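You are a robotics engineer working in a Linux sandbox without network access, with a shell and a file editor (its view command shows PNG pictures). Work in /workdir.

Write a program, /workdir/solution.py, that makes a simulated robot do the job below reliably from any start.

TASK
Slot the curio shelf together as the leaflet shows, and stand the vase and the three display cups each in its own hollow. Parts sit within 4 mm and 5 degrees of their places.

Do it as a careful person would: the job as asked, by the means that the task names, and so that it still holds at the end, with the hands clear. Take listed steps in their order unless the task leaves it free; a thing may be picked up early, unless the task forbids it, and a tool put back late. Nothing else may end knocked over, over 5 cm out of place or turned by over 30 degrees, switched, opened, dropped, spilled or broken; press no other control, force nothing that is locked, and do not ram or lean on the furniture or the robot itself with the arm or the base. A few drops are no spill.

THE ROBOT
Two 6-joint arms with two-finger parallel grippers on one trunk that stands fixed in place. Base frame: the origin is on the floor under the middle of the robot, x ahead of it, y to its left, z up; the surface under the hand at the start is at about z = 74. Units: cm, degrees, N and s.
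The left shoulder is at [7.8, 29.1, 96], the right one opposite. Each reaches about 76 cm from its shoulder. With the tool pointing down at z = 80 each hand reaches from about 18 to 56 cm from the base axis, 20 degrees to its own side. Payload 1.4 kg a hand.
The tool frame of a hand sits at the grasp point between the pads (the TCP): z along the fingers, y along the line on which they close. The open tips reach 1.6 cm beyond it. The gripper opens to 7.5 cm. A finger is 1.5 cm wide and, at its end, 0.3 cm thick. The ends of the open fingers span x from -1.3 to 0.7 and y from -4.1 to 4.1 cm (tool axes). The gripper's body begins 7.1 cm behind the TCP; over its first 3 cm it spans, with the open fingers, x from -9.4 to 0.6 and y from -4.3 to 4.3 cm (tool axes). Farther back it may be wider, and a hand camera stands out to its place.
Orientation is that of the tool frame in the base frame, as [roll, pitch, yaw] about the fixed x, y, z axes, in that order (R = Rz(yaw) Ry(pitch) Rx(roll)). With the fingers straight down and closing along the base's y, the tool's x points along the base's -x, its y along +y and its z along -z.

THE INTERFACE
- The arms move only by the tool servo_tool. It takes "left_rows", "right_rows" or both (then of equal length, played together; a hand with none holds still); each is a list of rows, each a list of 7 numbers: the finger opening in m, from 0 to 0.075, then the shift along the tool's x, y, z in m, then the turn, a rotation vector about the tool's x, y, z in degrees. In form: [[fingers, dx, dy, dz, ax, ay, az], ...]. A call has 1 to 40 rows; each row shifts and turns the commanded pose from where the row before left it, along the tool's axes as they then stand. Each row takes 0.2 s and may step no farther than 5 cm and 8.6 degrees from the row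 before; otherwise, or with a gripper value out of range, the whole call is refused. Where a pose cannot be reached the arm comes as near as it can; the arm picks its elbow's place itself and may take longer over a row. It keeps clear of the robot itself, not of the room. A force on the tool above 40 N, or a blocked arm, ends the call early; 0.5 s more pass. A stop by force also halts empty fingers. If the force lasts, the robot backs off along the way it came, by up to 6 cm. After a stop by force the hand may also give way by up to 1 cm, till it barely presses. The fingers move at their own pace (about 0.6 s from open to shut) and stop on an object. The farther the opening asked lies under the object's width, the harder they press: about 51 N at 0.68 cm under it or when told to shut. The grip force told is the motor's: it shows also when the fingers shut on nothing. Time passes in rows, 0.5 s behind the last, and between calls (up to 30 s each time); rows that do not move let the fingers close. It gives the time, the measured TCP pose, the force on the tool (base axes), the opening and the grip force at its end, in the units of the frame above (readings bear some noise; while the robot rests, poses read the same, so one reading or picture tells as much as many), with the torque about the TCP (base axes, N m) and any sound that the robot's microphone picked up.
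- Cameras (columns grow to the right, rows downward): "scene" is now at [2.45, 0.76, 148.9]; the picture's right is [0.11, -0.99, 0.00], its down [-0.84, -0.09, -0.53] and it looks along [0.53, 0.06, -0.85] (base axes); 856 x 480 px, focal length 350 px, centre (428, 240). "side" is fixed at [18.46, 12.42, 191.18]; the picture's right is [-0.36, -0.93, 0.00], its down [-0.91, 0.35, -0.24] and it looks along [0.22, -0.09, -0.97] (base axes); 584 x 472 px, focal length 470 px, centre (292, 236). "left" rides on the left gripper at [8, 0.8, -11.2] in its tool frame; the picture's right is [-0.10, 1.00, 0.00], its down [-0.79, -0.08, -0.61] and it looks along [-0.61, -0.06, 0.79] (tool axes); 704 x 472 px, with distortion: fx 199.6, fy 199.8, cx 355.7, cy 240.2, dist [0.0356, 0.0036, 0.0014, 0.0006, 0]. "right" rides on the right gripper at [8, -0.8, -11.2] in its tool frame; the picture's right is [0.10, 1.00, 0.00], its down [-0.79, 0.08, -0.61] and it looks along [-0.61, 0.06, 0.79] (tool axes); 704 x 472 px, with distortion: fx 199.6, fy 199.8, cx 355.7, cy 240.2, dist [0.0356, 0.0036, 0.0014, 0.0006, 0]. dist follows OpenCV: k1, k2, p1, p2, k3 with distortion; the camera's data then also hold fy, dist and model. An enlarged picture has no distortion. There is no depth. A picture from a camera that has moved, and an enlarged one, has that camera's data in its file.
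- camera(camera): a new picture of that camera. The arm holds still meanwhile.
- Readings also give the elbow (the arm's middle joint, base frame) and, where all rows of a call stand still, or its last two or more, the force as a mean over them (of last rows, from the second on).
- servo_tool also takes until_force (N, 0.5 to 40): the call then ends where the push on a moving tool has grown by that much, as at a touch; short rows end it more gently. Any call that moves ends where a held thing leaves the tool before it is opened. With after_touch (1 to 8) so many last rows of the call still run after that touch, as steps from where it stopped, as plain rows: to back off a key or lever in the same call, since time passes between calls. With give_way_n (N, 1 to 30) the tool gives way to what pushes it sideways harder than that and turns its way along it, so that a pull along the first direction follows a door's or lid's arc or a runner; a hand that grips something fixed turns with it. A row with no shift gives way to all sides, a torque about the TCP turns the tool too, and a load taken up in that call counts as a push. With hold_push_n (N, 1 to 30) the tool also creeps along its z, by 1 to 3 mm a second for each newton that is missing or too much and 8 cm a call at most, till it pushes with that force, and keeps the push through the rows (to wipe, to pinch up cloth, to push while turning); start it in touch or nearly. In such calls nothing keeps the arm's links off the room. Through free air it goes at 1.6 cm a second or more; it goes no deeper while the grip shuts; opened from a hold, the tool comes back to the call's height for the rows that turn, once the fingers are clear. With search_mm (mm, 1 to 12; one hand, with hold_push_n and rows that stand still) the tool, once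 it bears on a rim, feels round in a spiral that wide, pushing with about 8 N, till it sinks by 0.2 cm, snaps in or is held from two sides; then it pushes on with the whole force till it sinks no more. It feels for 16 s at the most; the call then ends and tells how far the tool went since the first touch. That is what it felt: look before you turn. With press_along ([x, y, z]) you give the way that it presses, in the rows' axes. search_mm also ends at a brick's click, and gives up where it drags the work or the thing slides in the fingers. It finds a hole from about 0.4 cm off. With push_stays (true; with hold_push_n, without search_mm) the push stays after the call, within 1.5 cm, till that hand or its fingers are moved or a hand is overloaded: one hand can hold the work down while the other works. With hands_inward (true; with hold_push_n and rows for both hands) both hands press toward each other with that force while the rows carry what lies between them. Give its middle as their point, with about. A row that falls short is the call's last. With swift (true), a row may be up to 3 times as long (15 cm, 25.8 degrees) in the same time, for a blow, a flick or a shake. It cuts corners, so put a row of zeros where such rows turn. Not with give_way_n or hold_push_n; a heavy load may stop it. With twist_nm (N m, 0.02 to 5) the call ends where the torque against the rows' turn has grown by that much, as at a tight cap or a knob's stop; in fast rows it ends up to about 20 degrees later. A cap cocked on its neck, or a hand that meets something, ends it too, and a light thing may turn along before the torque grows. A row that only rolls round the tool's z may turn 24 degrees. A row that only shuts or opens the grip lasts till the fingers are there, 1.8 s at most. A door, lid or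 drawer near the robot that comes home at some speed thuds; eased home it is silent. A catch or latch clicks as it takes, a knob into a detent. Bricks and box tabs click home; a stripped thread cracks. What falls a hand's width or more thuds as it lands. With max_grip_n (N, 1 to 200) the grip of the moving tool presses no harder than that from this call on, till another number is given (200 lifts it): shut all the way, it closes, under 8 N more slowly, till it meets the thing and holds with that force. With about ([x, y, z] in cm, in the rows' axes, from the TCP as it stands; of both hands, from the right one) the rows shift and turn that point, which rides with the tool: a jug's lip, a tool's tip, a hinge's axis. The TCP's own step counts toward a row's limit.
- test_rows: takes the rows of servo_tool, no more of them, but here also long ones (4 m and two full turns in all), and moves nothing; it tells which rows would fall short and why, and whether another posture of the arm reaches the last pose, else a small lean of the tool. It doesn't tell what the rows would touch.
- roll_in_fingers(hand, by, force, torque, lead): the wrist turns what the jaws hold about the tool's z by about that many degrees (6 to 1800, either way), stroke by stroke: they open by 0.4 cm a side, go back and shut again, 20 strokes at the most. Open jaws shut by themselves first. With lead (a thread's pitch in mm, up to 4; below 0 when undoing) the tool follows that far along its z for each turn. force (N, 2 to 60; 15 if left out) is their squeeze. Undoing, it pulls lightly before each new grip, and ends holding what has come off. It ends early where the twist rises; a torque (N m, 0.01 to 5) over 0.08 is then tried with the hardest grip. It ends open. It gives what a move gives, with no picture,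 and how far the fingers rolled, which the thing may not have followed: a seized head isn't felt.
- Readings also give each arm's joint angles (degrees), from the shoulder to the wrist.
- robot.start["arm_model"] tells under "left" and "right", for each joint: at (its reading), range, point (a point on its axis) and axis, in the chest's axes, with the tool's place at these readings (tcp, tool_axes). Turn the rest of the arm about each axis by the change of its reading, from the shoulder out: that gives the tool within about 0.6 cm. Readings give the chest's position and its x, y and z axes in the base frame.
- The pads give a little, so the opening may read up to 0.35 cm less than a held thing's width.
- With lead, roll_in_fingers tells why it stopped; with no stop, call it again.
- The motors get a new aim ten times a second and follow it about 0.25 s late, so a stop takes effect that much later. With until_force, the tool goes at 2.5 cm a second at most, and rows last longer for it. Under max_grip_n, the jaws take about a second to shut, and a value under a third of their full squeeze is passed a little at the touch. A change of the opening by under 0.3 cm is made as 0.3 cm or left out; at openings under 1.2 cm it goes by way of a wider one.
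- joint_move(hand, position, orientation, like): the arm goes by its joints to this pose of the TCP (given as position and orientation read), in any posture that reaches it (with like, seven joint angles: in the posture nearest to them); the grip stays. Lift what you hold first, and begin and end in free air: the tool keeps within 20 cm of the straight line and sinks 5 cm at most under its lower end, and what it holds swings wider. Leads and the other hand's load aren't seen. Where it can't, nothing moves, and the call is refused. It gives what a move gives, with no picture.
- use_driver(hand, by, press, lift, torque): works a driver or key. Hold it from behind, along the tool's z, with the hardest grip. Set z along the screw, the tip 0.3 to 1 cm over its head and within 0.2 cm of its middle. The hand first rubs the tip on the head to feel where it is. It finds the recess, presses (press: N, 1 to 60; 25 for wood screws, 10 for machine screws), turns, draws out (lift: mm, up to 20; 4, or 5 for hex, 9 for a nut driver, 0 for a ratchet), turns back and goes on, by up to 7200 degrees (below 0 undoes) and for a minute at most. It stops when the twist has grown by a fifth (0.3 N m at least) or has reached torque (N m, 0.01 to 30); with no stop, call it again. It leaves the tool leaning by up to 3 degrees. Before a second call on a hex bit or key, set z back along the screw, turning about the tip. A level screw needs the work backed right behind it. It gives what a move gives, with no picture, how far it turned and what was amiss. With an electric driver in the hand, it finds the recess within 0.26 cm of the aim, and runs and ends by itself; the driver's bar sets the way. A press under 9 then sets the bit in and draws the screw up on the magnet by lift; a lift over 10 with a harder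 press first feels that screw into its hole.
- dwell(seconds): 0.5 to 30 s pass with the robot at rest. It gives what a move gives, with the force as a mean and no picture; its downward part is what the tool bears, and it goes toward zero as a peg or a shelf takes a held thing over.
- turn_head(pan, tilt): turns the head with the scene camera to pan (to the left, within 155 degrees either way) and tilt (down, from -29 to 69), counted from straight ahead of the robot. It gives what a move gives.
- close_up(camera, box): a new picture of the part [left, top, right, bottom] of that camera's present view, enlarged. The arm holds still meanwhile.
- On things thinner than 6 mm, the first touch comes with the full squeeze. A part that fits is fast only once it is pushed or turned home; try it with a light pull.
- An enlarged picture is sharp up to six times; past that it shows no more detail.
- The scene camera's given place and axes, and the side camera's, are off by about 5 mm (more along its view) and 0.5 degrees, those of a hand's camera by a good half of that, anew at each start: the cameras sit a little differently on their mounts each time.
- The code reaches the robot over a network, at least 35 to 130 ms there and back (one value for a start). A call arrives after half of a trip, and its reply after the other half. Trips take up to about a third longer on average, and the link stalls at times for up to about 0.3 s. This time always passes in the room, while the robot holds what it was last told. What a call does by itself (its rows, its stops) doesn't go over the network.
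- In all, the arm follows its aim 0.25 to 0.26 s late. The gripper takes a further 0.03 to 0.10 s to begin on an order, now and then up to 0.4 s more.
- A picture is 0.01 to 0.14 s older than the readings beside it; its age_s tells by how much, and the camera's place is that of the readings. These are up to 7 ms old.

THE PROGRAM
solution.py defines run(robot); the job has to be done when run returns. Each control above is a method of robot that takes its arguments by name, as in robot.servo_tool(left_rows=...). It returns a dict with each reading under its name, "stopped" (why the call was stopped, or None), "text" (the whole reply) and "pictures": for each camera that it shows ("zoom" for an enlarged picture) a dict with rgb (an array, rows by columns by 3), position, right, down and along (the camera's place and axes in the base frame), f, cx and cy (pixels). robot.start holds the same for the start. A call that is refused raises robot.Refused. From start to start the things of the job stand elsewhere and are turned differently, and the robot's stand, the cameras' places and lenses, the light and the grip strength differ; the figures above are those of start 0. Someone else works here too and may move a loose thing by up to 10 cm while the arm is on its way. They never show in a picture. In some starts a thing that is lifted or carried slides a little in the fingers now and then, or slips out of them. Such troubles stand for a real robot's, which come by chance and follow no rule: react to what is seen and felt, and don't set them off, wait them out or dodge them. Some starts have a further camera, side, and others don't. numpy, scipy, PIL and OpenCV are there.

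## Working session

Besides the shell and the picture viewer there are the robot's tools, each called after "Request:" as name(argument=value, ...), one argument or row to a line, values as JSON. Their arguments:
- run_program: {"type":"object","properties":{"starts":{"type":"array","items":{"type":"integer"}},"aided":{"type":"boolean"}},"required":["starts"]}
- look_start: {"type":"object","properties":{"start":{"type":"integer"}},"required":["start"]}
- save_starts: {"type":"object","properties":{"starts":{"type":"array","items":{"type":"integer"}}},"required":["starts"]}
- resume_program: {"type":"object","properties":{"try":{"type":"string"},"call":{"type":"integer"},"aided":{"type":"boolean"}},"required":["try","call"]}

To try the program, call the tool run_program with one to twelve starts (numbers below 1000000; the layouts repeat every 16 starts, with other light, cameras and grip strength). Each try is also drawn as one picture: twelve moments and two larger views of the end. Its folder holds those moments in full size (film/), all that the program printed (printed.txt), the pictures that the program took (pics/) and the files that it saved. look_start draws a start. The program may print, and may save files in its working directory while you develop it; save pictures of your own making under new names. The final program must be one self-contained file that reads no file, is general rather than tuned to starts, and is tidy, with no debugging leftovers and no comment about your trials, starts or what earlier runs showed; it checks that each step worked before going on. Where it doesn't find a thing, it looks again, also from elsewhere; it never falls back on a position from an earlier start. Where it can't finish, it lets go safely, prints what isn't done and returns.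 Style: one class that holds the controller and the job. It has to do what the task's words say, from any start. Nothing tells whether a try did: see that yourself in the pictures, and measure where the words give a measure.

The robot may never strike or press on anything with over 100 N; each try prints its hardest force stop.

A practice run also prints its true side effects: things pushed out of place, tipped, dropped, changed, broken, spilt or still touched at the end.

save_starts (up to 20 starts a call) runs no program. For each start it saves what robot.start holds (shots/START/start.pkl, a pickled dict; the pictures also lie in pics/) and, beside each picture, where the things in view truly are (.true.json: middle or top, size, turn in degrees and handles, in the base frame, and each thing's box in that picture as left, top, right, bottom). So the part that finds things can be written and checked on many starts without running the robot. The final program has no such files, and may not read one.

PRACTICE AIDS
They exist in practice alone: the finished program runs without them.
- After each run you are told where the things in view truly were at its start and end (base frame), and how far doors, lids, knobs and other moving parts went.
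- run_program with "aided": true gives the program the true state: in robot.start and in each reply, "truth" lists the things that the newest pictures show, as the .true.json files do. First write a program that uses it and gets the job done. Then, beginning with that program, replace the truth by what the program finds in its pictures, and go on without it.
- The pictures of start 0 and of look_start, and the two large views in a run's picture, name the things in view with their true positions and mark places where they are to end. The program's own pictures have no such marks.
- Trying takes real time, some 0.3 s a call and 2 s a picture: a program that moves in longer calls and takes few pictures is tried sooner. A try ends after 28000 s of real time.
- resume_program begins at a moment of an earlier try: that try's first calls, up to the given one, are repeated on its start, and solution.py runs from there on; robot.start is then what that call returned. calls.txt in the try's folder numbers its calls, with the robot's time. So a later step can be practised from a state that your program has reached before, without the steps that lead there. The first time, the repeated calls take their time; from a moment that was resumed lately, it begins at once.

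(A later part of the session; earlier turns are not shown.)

```bash
cd /workdir && cat src/e_world.py
```

```text
# ---------------------------------------------------------------------------- the job

ANCHORED = spread(0, 0)
RESTING = spread((0.1, 0.1, 0), (0, 0, 0.3))
NUDGED = spread((0.5, 0.5, 0), (0, 0, 3))
SHIFTED = spread((1, 1, 0), (0, 0, 4))
STILL = spread((0.05, 0.05, 0), (0, 0, 0.1))
LYING = spread((0.25, 0.25, 0), (0, 0, 0.8))
SEATED = spread((0.05, 0.05, 0.03), 0.4)
UNSEATED = spread(0.4, 3)
HELD = spread((0.2, 0.15, 0.2), (0.7, 1.5, 0.7))
PINCHED = spread((0.02, 0.05, 0.02), (0.15, 1.5, 0.15))
SWUNG = spread((0.02, 0.25, 0.02), (0, 5, 0))
SLID = spread((0.6, 0.1, 0.6), (0.5, 6, 0.5))
HEAD_PLAY = spread(0.15, 0.12)
HAND_PLAY = spread(0.2, 0.4)
# What lies between the readings and the true hand: the joints' offsets, their sag under
# load, the arm's place on the chest, and a twist that holds near the present pose only.
BIAS_DOUBT = block_diag(np.diag(np.square([0.7, 1.2, 1.5, 2.5, 2, 2, 0, 0.01, 0.015, 0.04, 0.04, 0,
                                           0.6, 0.6, 0.6])), HAND_PLAY)
FOUND = 0.5
HAND_OVER_COST = 2.0
WORK_AREA = np.array(list(product((17, 88), (-48, 62), (TABLE,))), float)
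TABLE_GRID = np.stack(np.meshgrid(np.arange(12, 96.0), np.arange(-50, 70.0), TABLE,
                                  indexing="ij"), -1)[:, :, 0]


class Trouble(Exception):
    """A step didn't go as planned."""


class CurioShelfJob:
    """Keeps a model of the table in step with the cameras and builds the shelf in it."""

    def __init__(self, robot):
        self.robot = robot
        self.reading = robot.start
        self.rng = np.random.default_rng(0)
        self.chest = frame(np.transpose(self.reading["chest axes"]), self.reading["chest position"])
        self.local, self.parent = {}, {}
        self.lenses = {side: make_view(f"{side} camera", robot.start["pictures"][side])
                       for side in SIDES}
        self.arms = {side: self.new_arm(side) for side in SIDES}
        for side in SIDES:
            self.update_hand(side)
            self.put(f"{side} camera", CAMERA_MOUNTS[side], side)
        self.room = [block((-100, -200, 0), (200, 200, TABLE))] + placed(self.chest, CHEST_SOLIDS)
        self.bare = None
        self.built = {}

    # ------------------------------------------------------------------ the model

    def put(self, name, local, parent=None):
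        self.local[name], self.parent[name] = local, parent

    def chain(self, name):
        return [name] + self.chain(self.parent[name]) if name else []

    def pose(self, name):
        return self.pose(self.parent[name]) @ self.local[name] if name else SAME

    def pivot(self, name):
        """The frame in which a frame's twists are told: its origin with its parent's axes."""
        return self.pose(self.parent[name]) @ shift(*self.local[name][:3, 3])

    def attach(self, name, parent):
        self.put(name, inv(self.pose(parent)) @ self.pose(name), parent)

    def forget(self, name):
        for other in self.family(name):
            del self.local[other], self.parent[other]

    def parts(self):
        return [name for name in self.local if name in SHAPES]

    def family(self, name):
        """The part and all that stands in it or on it."""
        return [other for other in self.parts() if name in self.chain(other)]

    def solids(self, without=()):
        return [s for name in self.parts() if name not in without
                for s in placed(self.pose(name), SHAPES[name].solids)]

    def arm_solids(self, side, with_camera=True):
        arm, hand = self.arms[side], self.pose(side)
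        solids = placed(hand, hand_solids(self.reading[f"{side}_width"]) + CAMERA_SOLIDS * with_camera)
        links = self.stand(side) @ arm_frames(arm.sign, arm.joints + arm.bias[:6])
        return (solids + placed(links[1], LINK_SOLIDS) + placed(links[3], WRIST_SOLIDS)
                + placed(links[2] @ turn(Y, -ELBOW_BEND), LINK_SOLIDS))

    def blinds(self, camera, without=()):
        """All that can stand in this camera's way."""
        return self.solids(without) + self.room[1:2] + [
            s for side in SIDES for s in self.arm_solids(side, self.parent[camera] != side)]

    # ------------------------------------------------------------------ fitting to pictures

    def visible_edges(self, view, names):
        """For each part, well spaced points and directions of the edges that the view shows."""
        camera, found = self.pose(view.camera), {}
        for name in names:
            relative = inv(camera) @ self.pose(name)
            points, directions = outline(SHAPES[name], inv(relative)[:3, 3], view.f)
            seen = carry(relative, points)
            spots = pixels(view, seen)
            framed = np.flatnonzero((seen[:, 2] > 2) & ((spots > 4) & (spots < view.size - 5)).all(1))
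            kept = framed[np.unique((spots[framed] // 5) @ [1, 4096], return_index=True)[1]]
            found[name] = points[kept], directions[kept]
        spots = [carry(self.pose(name), found[name][0]) for name in names]
        behind = hidden(camera[:3, 3], np.vstack([np.empty((0, 3))] + spots), self.blinds(view.camera))
        masks = np.split(~behind, np.cumsum([len(s) for s in spots]))
        return {name: (found[name][0][m], found[name][1][m])
                for name, m in zip(names, masks) if m.sum() > 2}

    def moves(self, name, part, view):
        """1 if moving the frame `name` moves the part in the view, -1 if it moves the camera."""
        return (name in self.chain(part)) - (name in self.chain(view.camera))

    def subjects(self, view, names):
        """The parts that these frames move in the view; the leaflet is no landmark."""
        return [part for part in self.parts() if any(self.moves(name, part, view) for name in names)
                and (part != "leaflet" or part in names)]

    def match_edges(self, views, names, reach):
        """Where the pictures have edges near those of the parts that these frames move."""
        matches = []
        for view in views:
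            for part, (points, directions) in self.visible_edges(view, self.subjects(view, names)).items():
                relative = inv(self.pose(view.camera)) @ self.pose(part)
                spots, normals = image_normals(view, relative, points, directions)
                offsets, weights = edge_candidates(view, spots, normals, reach)
                matches.append((view, part, points, norm(directions, axis=1), normals,
                                dot(spots, normals)[:, None] + offsets, weights))
        return matches

    def fit(self, views, priors, reaches=(6, 3, 2)):
        """Moves the frames in `priors`, as far as their covariances allow, till the model's
        edges lie on the pictured ones. Gives each part's count of met and of expected edge
        points, and each frame's remaining covariance."""
        names, start = list(priors), dict(self.local)
        slots = {name: slice(6 * k, 6 * k + 6) for k, name in enumerate(names)}
        firmness = block_diag(*[inv(priors[name]) for name in names])
        for reach in reaches:
            matches = self.match_edges(views, names, reach)
            for scale in np.maximum(reach * np.array([0.6, 0.45, 0.35]), 0.8):
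                drift = np.concatenate([offset(start[n], self.local[n]) for n in names])
                normal, pull, hits = firmness.copy(), -firmness @ drift, {}
                for view, part, points, shares, normals, places, weights in matches:
                    camera, world = self.pose(view.camera), carry(self.pose(part), points)
                    seen = carry(inv(camera), world)
                    misses = places - dot(pixels(view, seen), normals)[:, None]
                    met = ((weights > 0.15) & (np.abs(misses) < 1.3)).any(1)
                    hits[part] = hits.get(part, 0) + np.array([shares[met].sum(), shares.sum()])
                    weights = weights / (1 + (misses / scale) ** 2) ** 2 / (2 * scale) ** 2
                    miss = np.take_along_axis(misses, weights.argmax(1)[:, None], 1)[:, 0]
                    slope = rotate(camera, view.f / seen[:, 2:] * np.c_[
                        normals, -dot(normals, seen[:, :2]) / seen[:, 2]])
                    columns, rows = [], []
                    for name in filter(lambda n: self.moves(n, part, view), names):
                        back = inv(self.pivot(name))
                        push = self.moves(name, part, view) * rotate(back, slope)
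                        rows += [push, np.cross(carry(back, world), push)]
                        columns += range(slots[name].start, slots[name].stop)
                    rows = np.hstack(rows)
                    weighted = rows.T * shares * weights.max(1)
                    normal[np.ix_(columns, columns)] += weighted @ rows
                    pull[columns] += weighted @ miss
                for name, step in zip(names, np.linalg.solve(normal, pull).reshape(-1, 6)):
                    self.local[name] = nudged(self.local[name], step)
        covariance = inv(normal)
        return SimpleNamespace(hits=hits, covariance={n: covariance[s, s] for n, s in slots.items()})

    @staticmethod
    def agreement(result, names=None):
        """The share of the expected edge points that a fit has met."""
        met, expected = sum((h for n, h in result.hits.items() if names is None or n in names),
                            np.zeros(2))
        return met / (expected + 10)

    def best_fit(self, views, priors, name, starts):
        """Fits from each of these local poses of one frame and keeps the outcome that meets
        the most of what the frame moves."""
        before, outcomes = dict(self.local), []
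        judged = self.subjects(views[0], [name])
        for start in starts:
            self.local = {**before, name: start}
            result = self.fit(views, priors)
            outcomes.append((self.agreement(result, judged), self.local, result))
        _, self.local, result = max(outcomes, key=lambda outcome: outcome[0])
        return result

    def guesses(self, view, name, covariance, count=2):
        """Local poses of a frame, within the covariance, at which the view's edges fit well."""
        edges = self.visible_edges(view, self.subjects(view, [name]))
        if not edges:
            return []
        relative = {p: inv(self.pivot(name)) @ self.pose(p) for p in edges}
        points = np.vstack([carry(relative[p], e[0]) for p, e in edges.items()])
        directions = np.vstack([rotate(relative[p], e[1]) for p, e in edges.items()])
        some = self.rng.permutation(len(points))[:200]
        motions = edge_search(view, inv(self.pose(view.camera)) @ self.pivot(name),
                              points[some], directions[some], covariance, self.rng)[:count]
        motions = inv(motions) if name in self.chain(view.camera) else motions
        return list(nudged(self.local[name], untwist(motions)))

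    def refit(self, views, priors, name, result, doubt, lead):
        """Searches for a part within this doubt, and moves it if that beats a fit by `lead`."""
        before = self.local
        starts = [start for view in views for start in self.guesses(view, name, doubt)]
        found = self.best_fit(views, priors, name, starts) if starts else result
        if self.agreement(found, [name]) > self.agreement(result, [name]) + lead:
            return found
        self.local = before
        return result

    # ------------------------------------------------------------------ finding things

    def zoom(self, camera, box):
        reply = self.robot.close_up(camera=camera, box=[float(v) for v in box])
        return reply["pictures"]["zoom"]

    def picture(self, camera, points, most):
        """A new view from a camera, enlarged up to `most` times around these points."""
        lens = self.lenses[camera]
        spots = np.clip(self.spots(lens, points), 0, lens.size)
        low, high = spots.min(0), spots.max(0)
        span = lens.size * np.clip(1.25 * ((high - low) / lens.size).max(), 1 / most, 1)
        corner = np.clip((low + high - span) / 2, 0, lens.size - span)
        return make_view(lens.camera, self.zoom(camera, [*corner, *(corner + span)]))

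    def panorama(self):
        """The work area, put together from four enlarged pictures of the head's camera."""
        whole = self.lenses["scene"]
        corners = pixels(whole, carry(inv(self.pose("scene")), WORK_AREA))
        low, high = np.maximum(corners.min(0), 0), np.minimum(corners.max(0), whole.size)
        gain = (1.96 * whole.size / (high - low)).min()
        span = whole.size / gain
        rgb = np.zeros((*(gain * (high - low)).astype(int)[::-1], 3), np.uint8)
        focal, centre = gain * whole.f, gain * (whole.centre + 0.5 - low)
        for corner in product(*zip(low, np.maximum(high - span, 0))):
            tile = self.zoom("scene", [*corner, *(corner + span)])
            ratio = focal / tile["f"]
            offset = centre - 0.5 - ratio * (np.array([tile["cx"], tile["cy"]]) - 0.5)
            cv2.warpAffine(tile["rgb"], np.c_[ratio * np.eye(2), offset], rgb.shape[1::-1], rgb,
                           cv2.INTER_LINEAR, cv2.BORDER_TRANSPARENT)
        return make_view("scene", {"rgb": rgb, "f": focal, "cx": centre[0], "cy": centre[1]})

    def spots(self, view, points):
        return pixels(view, carry(inv(self.pose(view.camera)), points))

    def table_tints(self, view):
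        """The view's tints, measured against those of the bare table."""
        tint, ground = tints(view.rgb), TABLE_GRID[18:50, 35:90].reshape(-1, 3)
        spots = self.spots(view, ground)
        bare = ((spots > 0) & (spots < view.size)).all(1) & ~hidden(
            self.pose(view.camera)[:3, 3], ground, self.blinds(view.camera))
        samples = lookup(tint, spots[bare] if bare.any() else spots)
        return tint - np.median(samples[samples[:, 2] >= np.median(samples[:, 2])], 0)

    def map_table(self, view, tint):
        """Finds the wall at the table's left edge, and the spots where the top is bare."""
        across = np.arange(30, 70, 0.25)
        strip = np.stack(np.broadcast_arrays(np.arange(30, 80.0)[:, None], across, TABLE), -1)
        lightness = np.median(lookup(tint, self.spots(view, strip))[..., 2], axis=0)
        wall = across[np.argmax(lightness[:-4] - lightness[4:]) + 2] + 0.5
        self.room[2:] = [block((-100, wall, 0), (200, wall + 50, 200))]
        bare = likeness(lookup(tint, self.spots(view, TABLE_GRID)), "table") > 0.15
        self.bare = np.uint8(bare & (TABLE_GRID[..., 1] < wall))

    def covered(self, view, without):
        """The view's pixels that known things or the robot fill."""
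        camera = self.pose(view.camera)
        grid = np.stack(np.meshgrid(*[np.arange(3, n, 6) for n in view.size]), -1)
        far = 200 * np.dstack([(grid - view.centre) / view.f, np.ones(grid.shape[:2])])
        mask = hidden(camera[:3, 3], carry(camera, far.reshape(-1, 3)),
                      self.blinds(view.camera, without))
        return cv2.resize(np.uint8(mask.reshape(grid.shape[:2])), view.size) > 0

    def colour_candidates(self, name, view, tint):
        """The resting poses on the table at which the view best has the part's colour."""
        shape, own = SHAPES[name], self.family(name)
        covered = self.covered(view, own)
        like = likeness(tint, shape.colour) + 0.5 * (name == "rack") * likeness(tint, "red wood")
        like[covered] = 0
        like[[0, -1]] = like[:, [0, -1]] = 0
        nearby = cv2.dilate(like, np.ones((21, 21)))
        like[covered] = 0.25
        found, apart = [], max(2.5, 0.6 * shape.half[1])
        for rest, yaws in rests(name):
            ground = TABLE_GRID.reshape(-1, 3)
            ground = ground[lookup(nearby, self.spots(view, ground + rest[:3, 3])) > 0.3]
            ground = ground[clearance(ground + rest[:3, 3], self.solids(own) + self.room[2:], 3) > 2]
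            poses = np.concatenate([shift(*ground.T) @ (turn(Z, yaw) @ rest) for yaw in yaws])
            scores = np.concatenate([
                lookup(like, self.spots(view, carry(some, shape.inside))).mean(1)
                - 0.7 * lookup(like, self.spots(view, carry(some, shape.outside))).mean(1)
                for some in np.split(poses, len(yaws))])
            for _ in range(3):
                if len(scores) and scores.max() > 0.12:
                    found.append((scores.max(), poses[scores.argmax()]))
                    scores[norm(poses[:, :3, 3] - found[-1][1][:3, 3], axis=1) < apart] = 0
        return [pose for score, pose in found if score > 0.6 * max(s for s, _ in found)]

    def search(self, view, name, poses, covariance):
        """Fits a loose part from around these poses, either way round; gives the agreement."""
        starts = []
        for pose, turned in product(poses, [SAME, HALF_TURN] if name in ONE_WAY else [SAME]):
            self.put(name, pose @ turned)
            starts += self.guesses(view, name, covariance)
        return self.agreement(self.best_fit([view], {name: NUDGED}, name, starts)) if starts else 0

    def find(self, name, view, tint):
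        """Looks for a part on the table and adds it to the model."""
        poses = self.colour_candidates(name, view, tint)
        if self.search(view, name, poses, SHIFTED) < FOUND and poses:
            self.forget(name)
        return name in self.local

    def find_rack(self, view, tint):
        """Finds the rack with its uprights, of which the tall one may be in any seat."""
        def fill(tall_seat):
            for k, name in enumerate(UPRIGHTS, 1 + tall_seat):
                self.put(name, rack_seats(name)[k % len(UPRIGHTS)], "rack")
            return self.agreement(self.fit([view], {"rack": RESTING}, (3,)))

        poses = self.colour_candidates("rack", view, tint)
        if poses:
            self.put("rack", poses[0])
            fill(0)
            self.search(view, "rack", [p @ turn(Z, a) for p in poses for a in (0, 90)], SHIFTED)
            if fill(max(range(len(UPRIGHTS)), key=fill)) < FOUND:
                self.forget("rack")

    def find_missing(self, view, tint):
        """Adds to the model whatever it lacks and the view shows."""
        for name in ["leaflet", "plinth"] + BOARDS + ["rack"] + VESSELS + UPRIGHTS:
            if name == "rack" and not any(n in self.local for n in UPRIGHTS):
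                self.find_rack(view, tint)
            elif name not in self.local:
                self.find(name, view, tint)

    def loose(self):
        return [name for name in self.parts() if self.parent[name] is None]

    def belied(self, result, name):
        """Whether the pictures should show enough of a part, and don't."""
        met, expected = result.hits.get(name, (0, 0))
        return expected > 20 and met < 0.4 * expected

    def follow_moved(self, view, tint):
        """Finds the plinth and the rack anew if they were moved; drops other parts that were."""
        def check():
            return self.fit([view], {name: self.prior(name) for name in self.parts()}, (3, 2))

        result = check()
        for name in ("plinth", "rack"):
            if self.belied(result, name):
                poses = self.colour_candidates(name, view, tint) + [self.local[name]]
                turns = range(0, 360, 90) if name == "rack" else [0]
                self.search(view, name, [pose @ turn(Z, a) for pose in poses for a in turns], SHIFTED)
                result = check()
        for name in BOARDS + UPRIGHTS + VESSELS:
            if self.belied(result, name) and self.parent[name] not in SIDES:
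                self.forget(name)
        self.built = {step: name for step, name in self.built.items() if name in self.local}

    def survey(self, view):
        """Brings the model in line with a view from the head, and places that camera better."""
        tint = self.table_tints(view)
        self.map_table(view, tint)
        if self.parts():
            self.follow_moved(view, tint)
        for _ in range(2):
            self.find_missing(view, tint)
            result = self.fit([view], {"scene": self.scene_doubt,
                                       **dict.fromkeys(self.loose(), NUDGED)}, (4, 2, 2))
            for name in self.loose():
                if name in ONE_WAY or self.agreement(result, self.family(name)) < 0.7:
                    self.search(view, name, [self.local[name]], SHIFTED)
        self.scene_doubt = result.covariance["scene"]
        self.map_table(view, tint)
```

```bash
cd /workdir && cat src/f_arms.py src/g_plan.py
```

```text
    # ------------------------------------------------------------------ the arms

    def new_arm(self, side):
        """An arm's state: its readings, the readings aimed at and the angles commanded for that."""
        joints = np.delete(self.reading[f"{side}_joint angles"], 2)
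        return SimpleNamespace(sign=SIDES[side], joints=joints, aim=joints, command=joints,
                               way=np.zeros(6), opening=WIDE_OPEN, grip=None, parked=False,
                               bias=np.zeros(len(BIAS_DOUBT)), doubt=BIAS_DOUBT.copy())

    @staticmethod
    def joint_errors(side, joints, bias):
        """By how much the joints truly stand off these readings."""
        frames = arm_frames(SIDES[side], joints)
        centre = carry(frames[..., -1, :, :], HAND_CENTRE[None])[..., 0, :]
        return bias[..., :6] + bias[..., 6:12] * jacobian(SIDES[side], frames, centre)[..., 2] / DEGREE

    def hand_model(self, side, joints, bias):
        """Where the hand truly is at these readings."""
        tool = arm_frames(SIDES[side], joints + self.joint_errors(side, joints, bias))[..., -1, :, :]
        trim = np.broadcast_to(bias[..., 15:], tool.shape[:-2] + (6,))
        return nudged(shift(*bias[..., 12:15].T) @ self.chest @ tool, trim)

    def update_hand(self, side):
        self.put(side, self.hand_model(side, self.arms[side].joints, self.arms[side].bias))

    def hand_doubt(self, side):
        """The covariance of the hand's pose, and how that pose hangs on the arm's biases."""
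        arm, step = self.arms[side], 1e-4
        varied = self.hand_model(side, arm.joints, arm.bias + step * np.eye(len(arm.bias)))
        slopes = offset(self.hand_model(side, arm.joints, arm.bias), varied).T / step
        return slopes @ arm.doubt @ slopes.T, slopes

    def learn_hand(self, side, covariance):
        """Takes the hand's pose, as just fitted to pictures, into the arm's biases."""
        arm, (expected, slopes) = self.arms[side], self.hand_doubt(side)
        gain = arm.doubt @ slopes.T @ inv(expected)
        arm.bias += gain @ offset(self.hand_model(side, arm.joints, arm.bias), self.pose(side))
        arm.bias[15:] += offset(self.hand_model(side, arm.joints, arm.bias), self.pose(side))
        arm.doubt -= gain @ (expected - covariance) @ gain.T
        arm.doubt[15:, 15:] += HAND_PLAY / 6

    def stand(self, side):
        """The frame from which the arm truly works."""
        return shift(*self.arms[side].bias[12:15]) @ self.chest

    def true_joints(self, side, hands):
        """The true joint angles for these poses of the hand, and the reach left over."""
        bias = self.arms[side].bias
        return arm_joints(SIDES[side], inv(self.stand(side)) @ nudged(hands, -bias[15:]),
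                          LEAST_BEND + max(bias[2], 0))

    def joints_for(self, side, hands):
        """The readings at which the hand is truly at these poses, or as near as it gets."""
        joints = wanted = self.true_joints(side, hands)[0]
        for _ in range(2):
            joints = wanted - self.joint_errors(side, joints, self.arms[side].bias)
        return np.clip(joints, LOWEST + 2, HIGHEST - 2)

    def note(self, reply):
        self.reading = reply
        for side, arm in self.arms.items():
            arm.joints = np.delete(reply[f"{side}_joint angles"], 2)
            self.update_hand(side)

    def play(self, side, aims, rest=3, free=True, **options):
        """Leads an arm through these readings, commanding ahead of them by the joints' friction.

        After a move through free air, what the readings lag is allowed for from then on."""
        arm = self.arms[side]
        commands, arm.parked = [arm.command], False
        for aim in aims:
            way = np.clip(arm.way + (aim - arm.aim) / 0.1, -1, 1)
            command = commands[-1] + aim - arm.aim + FRICTION * (way - arm.way)
            step = untwist(inv(arm_frames(arm.sign, commands[-1])[-1]) @ arm_frames(arm.sign, command)[-1])
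            parts = 1 + int(max(norm(step[:3]) / 4.5, norm(step[3:]) / (8 * DEGREE)))
            commands += list(np.linspace(commands[-1], command, parts + 1)[1:])
            arm.aim, arm.way, arm.command = aim, way, command
        tools = arm_frames(arm.sign, np.array(commands + commands[-1:] * rest))[:, -1]
        steps = untwist(inv(tools[:-1]) @ tools[1:]).round(9)
        rows = np.c_[np.full(len(steps), arm.opening / 100), steps[:, :3] / 100, steps[:, 3:] / DEGREE]
        for end in range((len(rows) - 1) % 40 + 1, len(rows) + 1, 40):
            self.note(self.robot.servo_tool(**{f"{side}_rows": rows[max(end - 40, 0):end].tolist()},
                                            **options))
            if self.reading["stopped"] or "out of reach" in self.reading["text"]:
                arm.aim, arm.command, arm.way = arm.joints, arm.joints, np.zeros(6)
                raise Trouble(f"the {side} arm stopped: {self.reading['stopped'] or 'out of reach'}")
        if free:
            arm.aim = arm.joints

    def set_fingers(self, side, opening, **options):
        self.arms[side].opening = opening
        self.play(side, [], rest=2, free=False, **options)

    def glide(self, side, hand, speed=0.7, free=True):
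        """Moves the hand in a straight line from where it is aimed."""
        arm = self.arms[side]
        start = self.hand_model(side, arm.aim, arm.bias)
        line = self.joints_for(side, nudged(start, np.linspace(0, 1, 5)[:, None] * offset(start, hand)))
        self.play(side, paced(arm.sign, line + arm.aim - line[0], speed), free=free)

    def glide_by(self, side, way, speed=0.7, free=True):
        self.glide(side, shift(*way) @ self.hand_model(side, self.arms[side].aim, self.arms[side].bias),
                   speed, free)

    def move(self, side, hand, way):
        """Brings the hand to rest at a pose, heading this way.

        Every joint comes in from the same side each time, so that a second approach takes
        out what friction left of the first."""
        arm = self.arms[side]
        far = np.abs(self.joints_for(side, hand) - arm.aim).max() > 12
        if far:
            arm.bias[15:] = arm.doubt[15:] = arm.doubt[:, 15:] = 0
            arm.doubt[15:, 15:] = HAND_PLAY
        goal, before = self.joints_for(side, shift(*np.outer(way, [0, -2.5])) @ hand)
        back = before - goal
        sides = np.where(np.abs(back) > RUN_UP / 3, np.sign(back), [1, -1, -1, 1, -1, 1])
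        before = goal + sides * np.maximum(np.abs(back), RUN_UP)
        corners = self.path(side, before) if far else [arm.aim, before]
        run_in = 1 - np.linspace(1, 0, 9)[:, None] ** 2
        self.play(side, np.vstack([paced(arm.sign, corners, 2.8), before + run_in * (goal - before)]))

    def park(self, side):
        """Lifts an arm out of the way and out of the head's view."""
        arm = self.arms[side]
        if not arm.parked:
            self.play(side, paced(arm.sign, self.path(side, PARKED), 3), rest=2)
            arm.parked = True

    # ------------------------------------------------------------------ planning

    def arm_balls(self, side, joints, opening):
        """The centres of balls that fill the hand, the forearm and the wrist, at true angles."""
        frames = self.stand(side) @ arm_frames(SIDES[side], joints)
        elbow, forearm_end = (frames[..., k, None, :3, 3] for k in (2, 3))
        return np.concatenate([carry(frames[..., -1, :, :], hand_balls(opening)),
                               elbow + np.linspace(0, 1, 5)[:, None] * (forearm_end - elbow),
                               carry(frames[..., 3, :, :], WRIST_BALLS)], -2)

    def strain(self, side, hands):
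        """The joint angles for hand poses, and a cost that grows toward the arm's limits."""
        joints, spare = self.true_joints(side, hands)
        margin = np.minimum(joints - LOWEST, HIGHEST - joints).min(-1)
        cost = np.exp((9 - np.maximum(margin, 9)) / 6) + 3 * np.exp(-np.maximum(spare, 0) / 2)
        return joints, np.where((margin > 9) & (spare > 0.2), cost, np.inf)

    def awkwardness(self, side, parts, holds, obstacles):
        """For each part pose and grip, the cost of working there; endless where the arm can't.

        An empty hand comes and goes along its fingers, a loaded one goes straight up or down."""
        hands = (parts[:, None] @ [g.pose for g in holds])[:, :, None]
        joints, costs = self.strain(side, shift(z=[0, 0, 0, 2, 4]) @ hands @ shift(z=[0, -2.5, -5, 0, 0]))
        costs = costs.max(-1)
        reached = np.nonzero(np.isfinite(costs))
        openings = np.array([[g.opening] for g in holds])[reached[1]]
        gaps = clearance(self.arm_balls(side, joints[reached], openings), obstacles, 7.5) - ARM_RADII
        crowding = (np.maximum(1 - gaps.min(1) / ARM_MARGINS, 0) ** 2).sum(1)
        costs[reached] += np.where((gaps / ARM_MARGINS).min((1, 2)) > 0.15, crowding, np.inf)
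        return costs

    def taking_costs(self, name, extra=()):
        """For each hand, the cost of taking a part where it lies by each of its grips."""
        obstacles = self.room + self.solids(without=[name]) + list(extra)
        own = np.array([g.cost for g in GRIPS[name]])
        return {side: own + self.awkwardness(side, self.pose(name)[None], GRIPS[name], obstacles)[0]
                for side in SIDES}

    def in_reach(self, name, extra=()):
        return np.isfinite(list(self.taking_costs(name, extra).values())).any()

    def present_grip(self, name):
        """The grip in which a hand holds a part, as last seen."""
        return regripped(self.arms[self.parent[name]].grip, inv(self.local[name]))

    def free_spot(self, name):
        """Where a hand can put its part aside: the rack or the bare table, and the pose there."""
        side, shape = self.parent[name], SHAPES[name]
        obstacles = self.room + self.solids(without=[name])
        room = cv2.distanceTransform(self.bare, cv2.DIST_L2, 3)
        ground = TABLE_GRID[::2, ::2][room[::2, ::2] > 2.5]
        ground = ground[np.argsort(norm(ground[:, :2] - [38, 12 * SIDES[side]], axis=1))[:250]]
        options = []
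        if name in UPRIGHTS and "rack" in self.local:
            seats = self.pose("rack") @ rack_seats(name)
            empty = seats[clearance(seats[:, :3, 3], obstacles, 3) > 2]
            options.append(("rack", (empty[:, None] @ symmetries(name)).reshape(-1, 4, 4)))
        for rest in safe_rests(name):
            poses = (shift(*ground.T)[:, None] @ turn(Z, np.arange(0, 360, 20)) @ rest).reshape(-1, 4, 4)
            points = carry(poses, shape.cloud)
            gaps = np.minimum(lookup(room, (points - TABLE_GRID[0, 0])[..., 1::-1]),
                              clearance(points, obstacles[1:], 4))
            options.append((None, poses[gaps.min(1) > 2.5]))
        for base, poses in options:
            costs = (self.awkwardness(side, poses, [self.present_grip(name)], obstacles)[:, 0]
                     + norm(poses[:, :2, 3] - [38, 0], axis=1) / 15)
            if np.isfinite(costs).any():
                return base, inv(self.pose(base)) @ poses[costs.argmin()]
        raise Trouble(f"there is no free spot for the {name}")

    def meeting(self, name, side, given, taken):
        """The cheapest pose of a part at which it can pass from this hand to the other."""
        count, rng = 1200, np.random.default_rng(1)
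        turns = rng.normal(size=(count, 3)) * ([0, 0, 3] if name in VESSELS else 1.6)
        parts = twist(np.c_[rng.uniform((28, -14, 88), (42, 14, 108), (count, 3)), turns])
        arms = (side, given), (OTHER[side], taken)
        ways = [self.strain(s, parts[:, None] @ g.pose @ shift(z=[0, -7])) for s, g in arms]
        costs = sum(cost.max(1) + ((joints[:, 0, 4:] - [90, 0]) ** 2).sum(1) / 130 ** 2
                    for joints, cost in ways) + (parts[:, 2, 3] - 88) / 25
        best = np.argsort(costs)[:40]
        ours, theirs = [self.arm_balls(s, joints[best], g.opening)
                        for (s, g), (joints, _) in zip(arms, ways)]
        obstacles = self.room + self.solids(without=[name])
        gaps = [(clearance(centres, obstacles, 10) - ARM_RADII).min((1, 2)) for centres in (ours, theirs)]
        gaps += [(norm(a[:, 0, -7:, None] - b[:, 0, None], axis=-1) - ARM_RADII[-1] - ARM_RADII).min((1, 2))
                 for a, b in ((ours, theirs), (theirs, ours))]
        gap = np.min(gaps, 0)
        costs = costs[best] + np.where(gap > 2.5, np.maximum(1 - gap / 6, 0) * 2, np.inf)
        return costs.min(), parts[best[costs.argmin()]]

    def plan(self, name, target):
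        """The best way to bring a part to its target: the hand and grip that take it or hold
        it, and for a hand-over the other hand's grip and the pose at which they meet."""
        holds, obstacles = GRIPS[name], self.room + self.solids(without=[name])
        holder, own = self.parent[name], np.array([g.cost for g in holds])
        if holder in SIDES:
            firsts, taking = [self.present_grip(name)], {holder: np.zeros(1)}
        else:
            firsts, taking = holds, self.taking_costs(name)

        def placing(side, candidates):
            return self.awkwardness(side, target @ symmetries(name), candidates, obstacles).min(0)

        plans = []
        for side, costs in taking.items():
            costs = costs + placing(side, firsts)
            plans.append(SimpleNamespace(cost=costs.min(), side=side, grip=firsts[costs.argmin()],
                                         next_grip=None))
        for side, costs in taking.items():
            if min(p.cost for p in plans) < costs.min() + HAND_OVER_COST + 1.5:
                continue
            some = np.argsort(costs)[:min(40, np.isfinite(costs).sum())]
            if len(some):
                last = own + placing(side, holds)
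                lasts = np.argsort(last)[:20]
                back = own + HAND_OVER_COST + (clashes([holds[k] for k in lasts], holds)
                                               + last[lasts, None]).min(0)
                onward = np.minimum(own + placing(OTHER[side], holds), back + 2)
                pairs = costs[some, None] + clashes([firsts[k] for k in some], holds) + onward
                for i, k in zip(*np.unravel_index(np.argsort(pairs, None)[:150], pairs.shape)):
                    if pairs[i, k] + HAND_OVER_COST + 1.5 < min(p.cost for p in plans):
                        cost, where = self.meeting(name, side, firsts[some[i]], holds[k])
                        plans.append(SimpleNamespace(
                            cost=pairs[i, k] + HAND_OVER_COST + cost, side=side, grip=firsts[some[i]],
                            next_grip=holds[k], meeting=where))
        return min(plans, key=lambda p: p.cost)

    def path(self, side, goal):
        """Corners, in joint angles, of a short way to the goal that keeps well clear of things."""
        arm, load = self.arms[side], self.family(side)
        obstacles = self.room + self.solids(without=load) + self.arm_solids(OTHER[side])
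        cargo = np.vstack([np.empty((0, 3))] + [carry(self.local[n], SHAPES[n].cloud) for n in load])

        def corners(joints):
            raised = joints + np.outer([0, 0.12, 0.25, 0.5, 1], (PARKED - joints) * [0, 1, 1, 1, 0, 0])
            tool = self.hand_model(side, joints, arm.bias)
            shifts = np.array([(0, 0, 6), (0, 0, 13), (0, 0, 22), (-8, 0, 3), (-15, 0, 7),
                               (0, 9 * arm.sign, 5), -10 * tool[:3, 2]])
            moved, costs = self.strain(side, shift(*shifts.T) @ tool)
            return np.vstack([raised, moved[np.isfinite(costs)] - arm.bias[:6]])

        def cost(starts, ends):
            joints = np.linspace(starts, ends, 20, axis=-2)
            tools = self.hand_model(side, joints, arm.bias)
            balls = self.arm_balls(side, joints + arm.bias[:6], self.reading[f"{side}_width"])
            gaps = np.minimum((clearance(balls, obstacles, 9) - ARM_RADII).min(-1),
                              clearance(carry(tools, cargo), obstacles, 5).min(-1, initial=5))
            length = norm((ends - starts) * [1, 1, 0.7, 0.5, 0.4, 0.3], axis=-1)
            return length * (1 + (np.maximum(4.5 - gaps, 0) ** 4).mean(-1) / 3) + 500 * (gaps < 0).sum(-1)

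        firsts, lasts = corners(arm.aim), corners(goal)
        total = (cost(*np.broadcast_arrays(arm.aim, firsts))[:, None] + cost(*np.broadcast_arrays(lasts, goal))
                 + cost(*np.broadcast_arrays(firsts[:, None], lasts)))
        first, last = np.unravel_index(total.argmin(), total.shape)
        return [arm.aim, firsts[first], lasts[last], goal]
```

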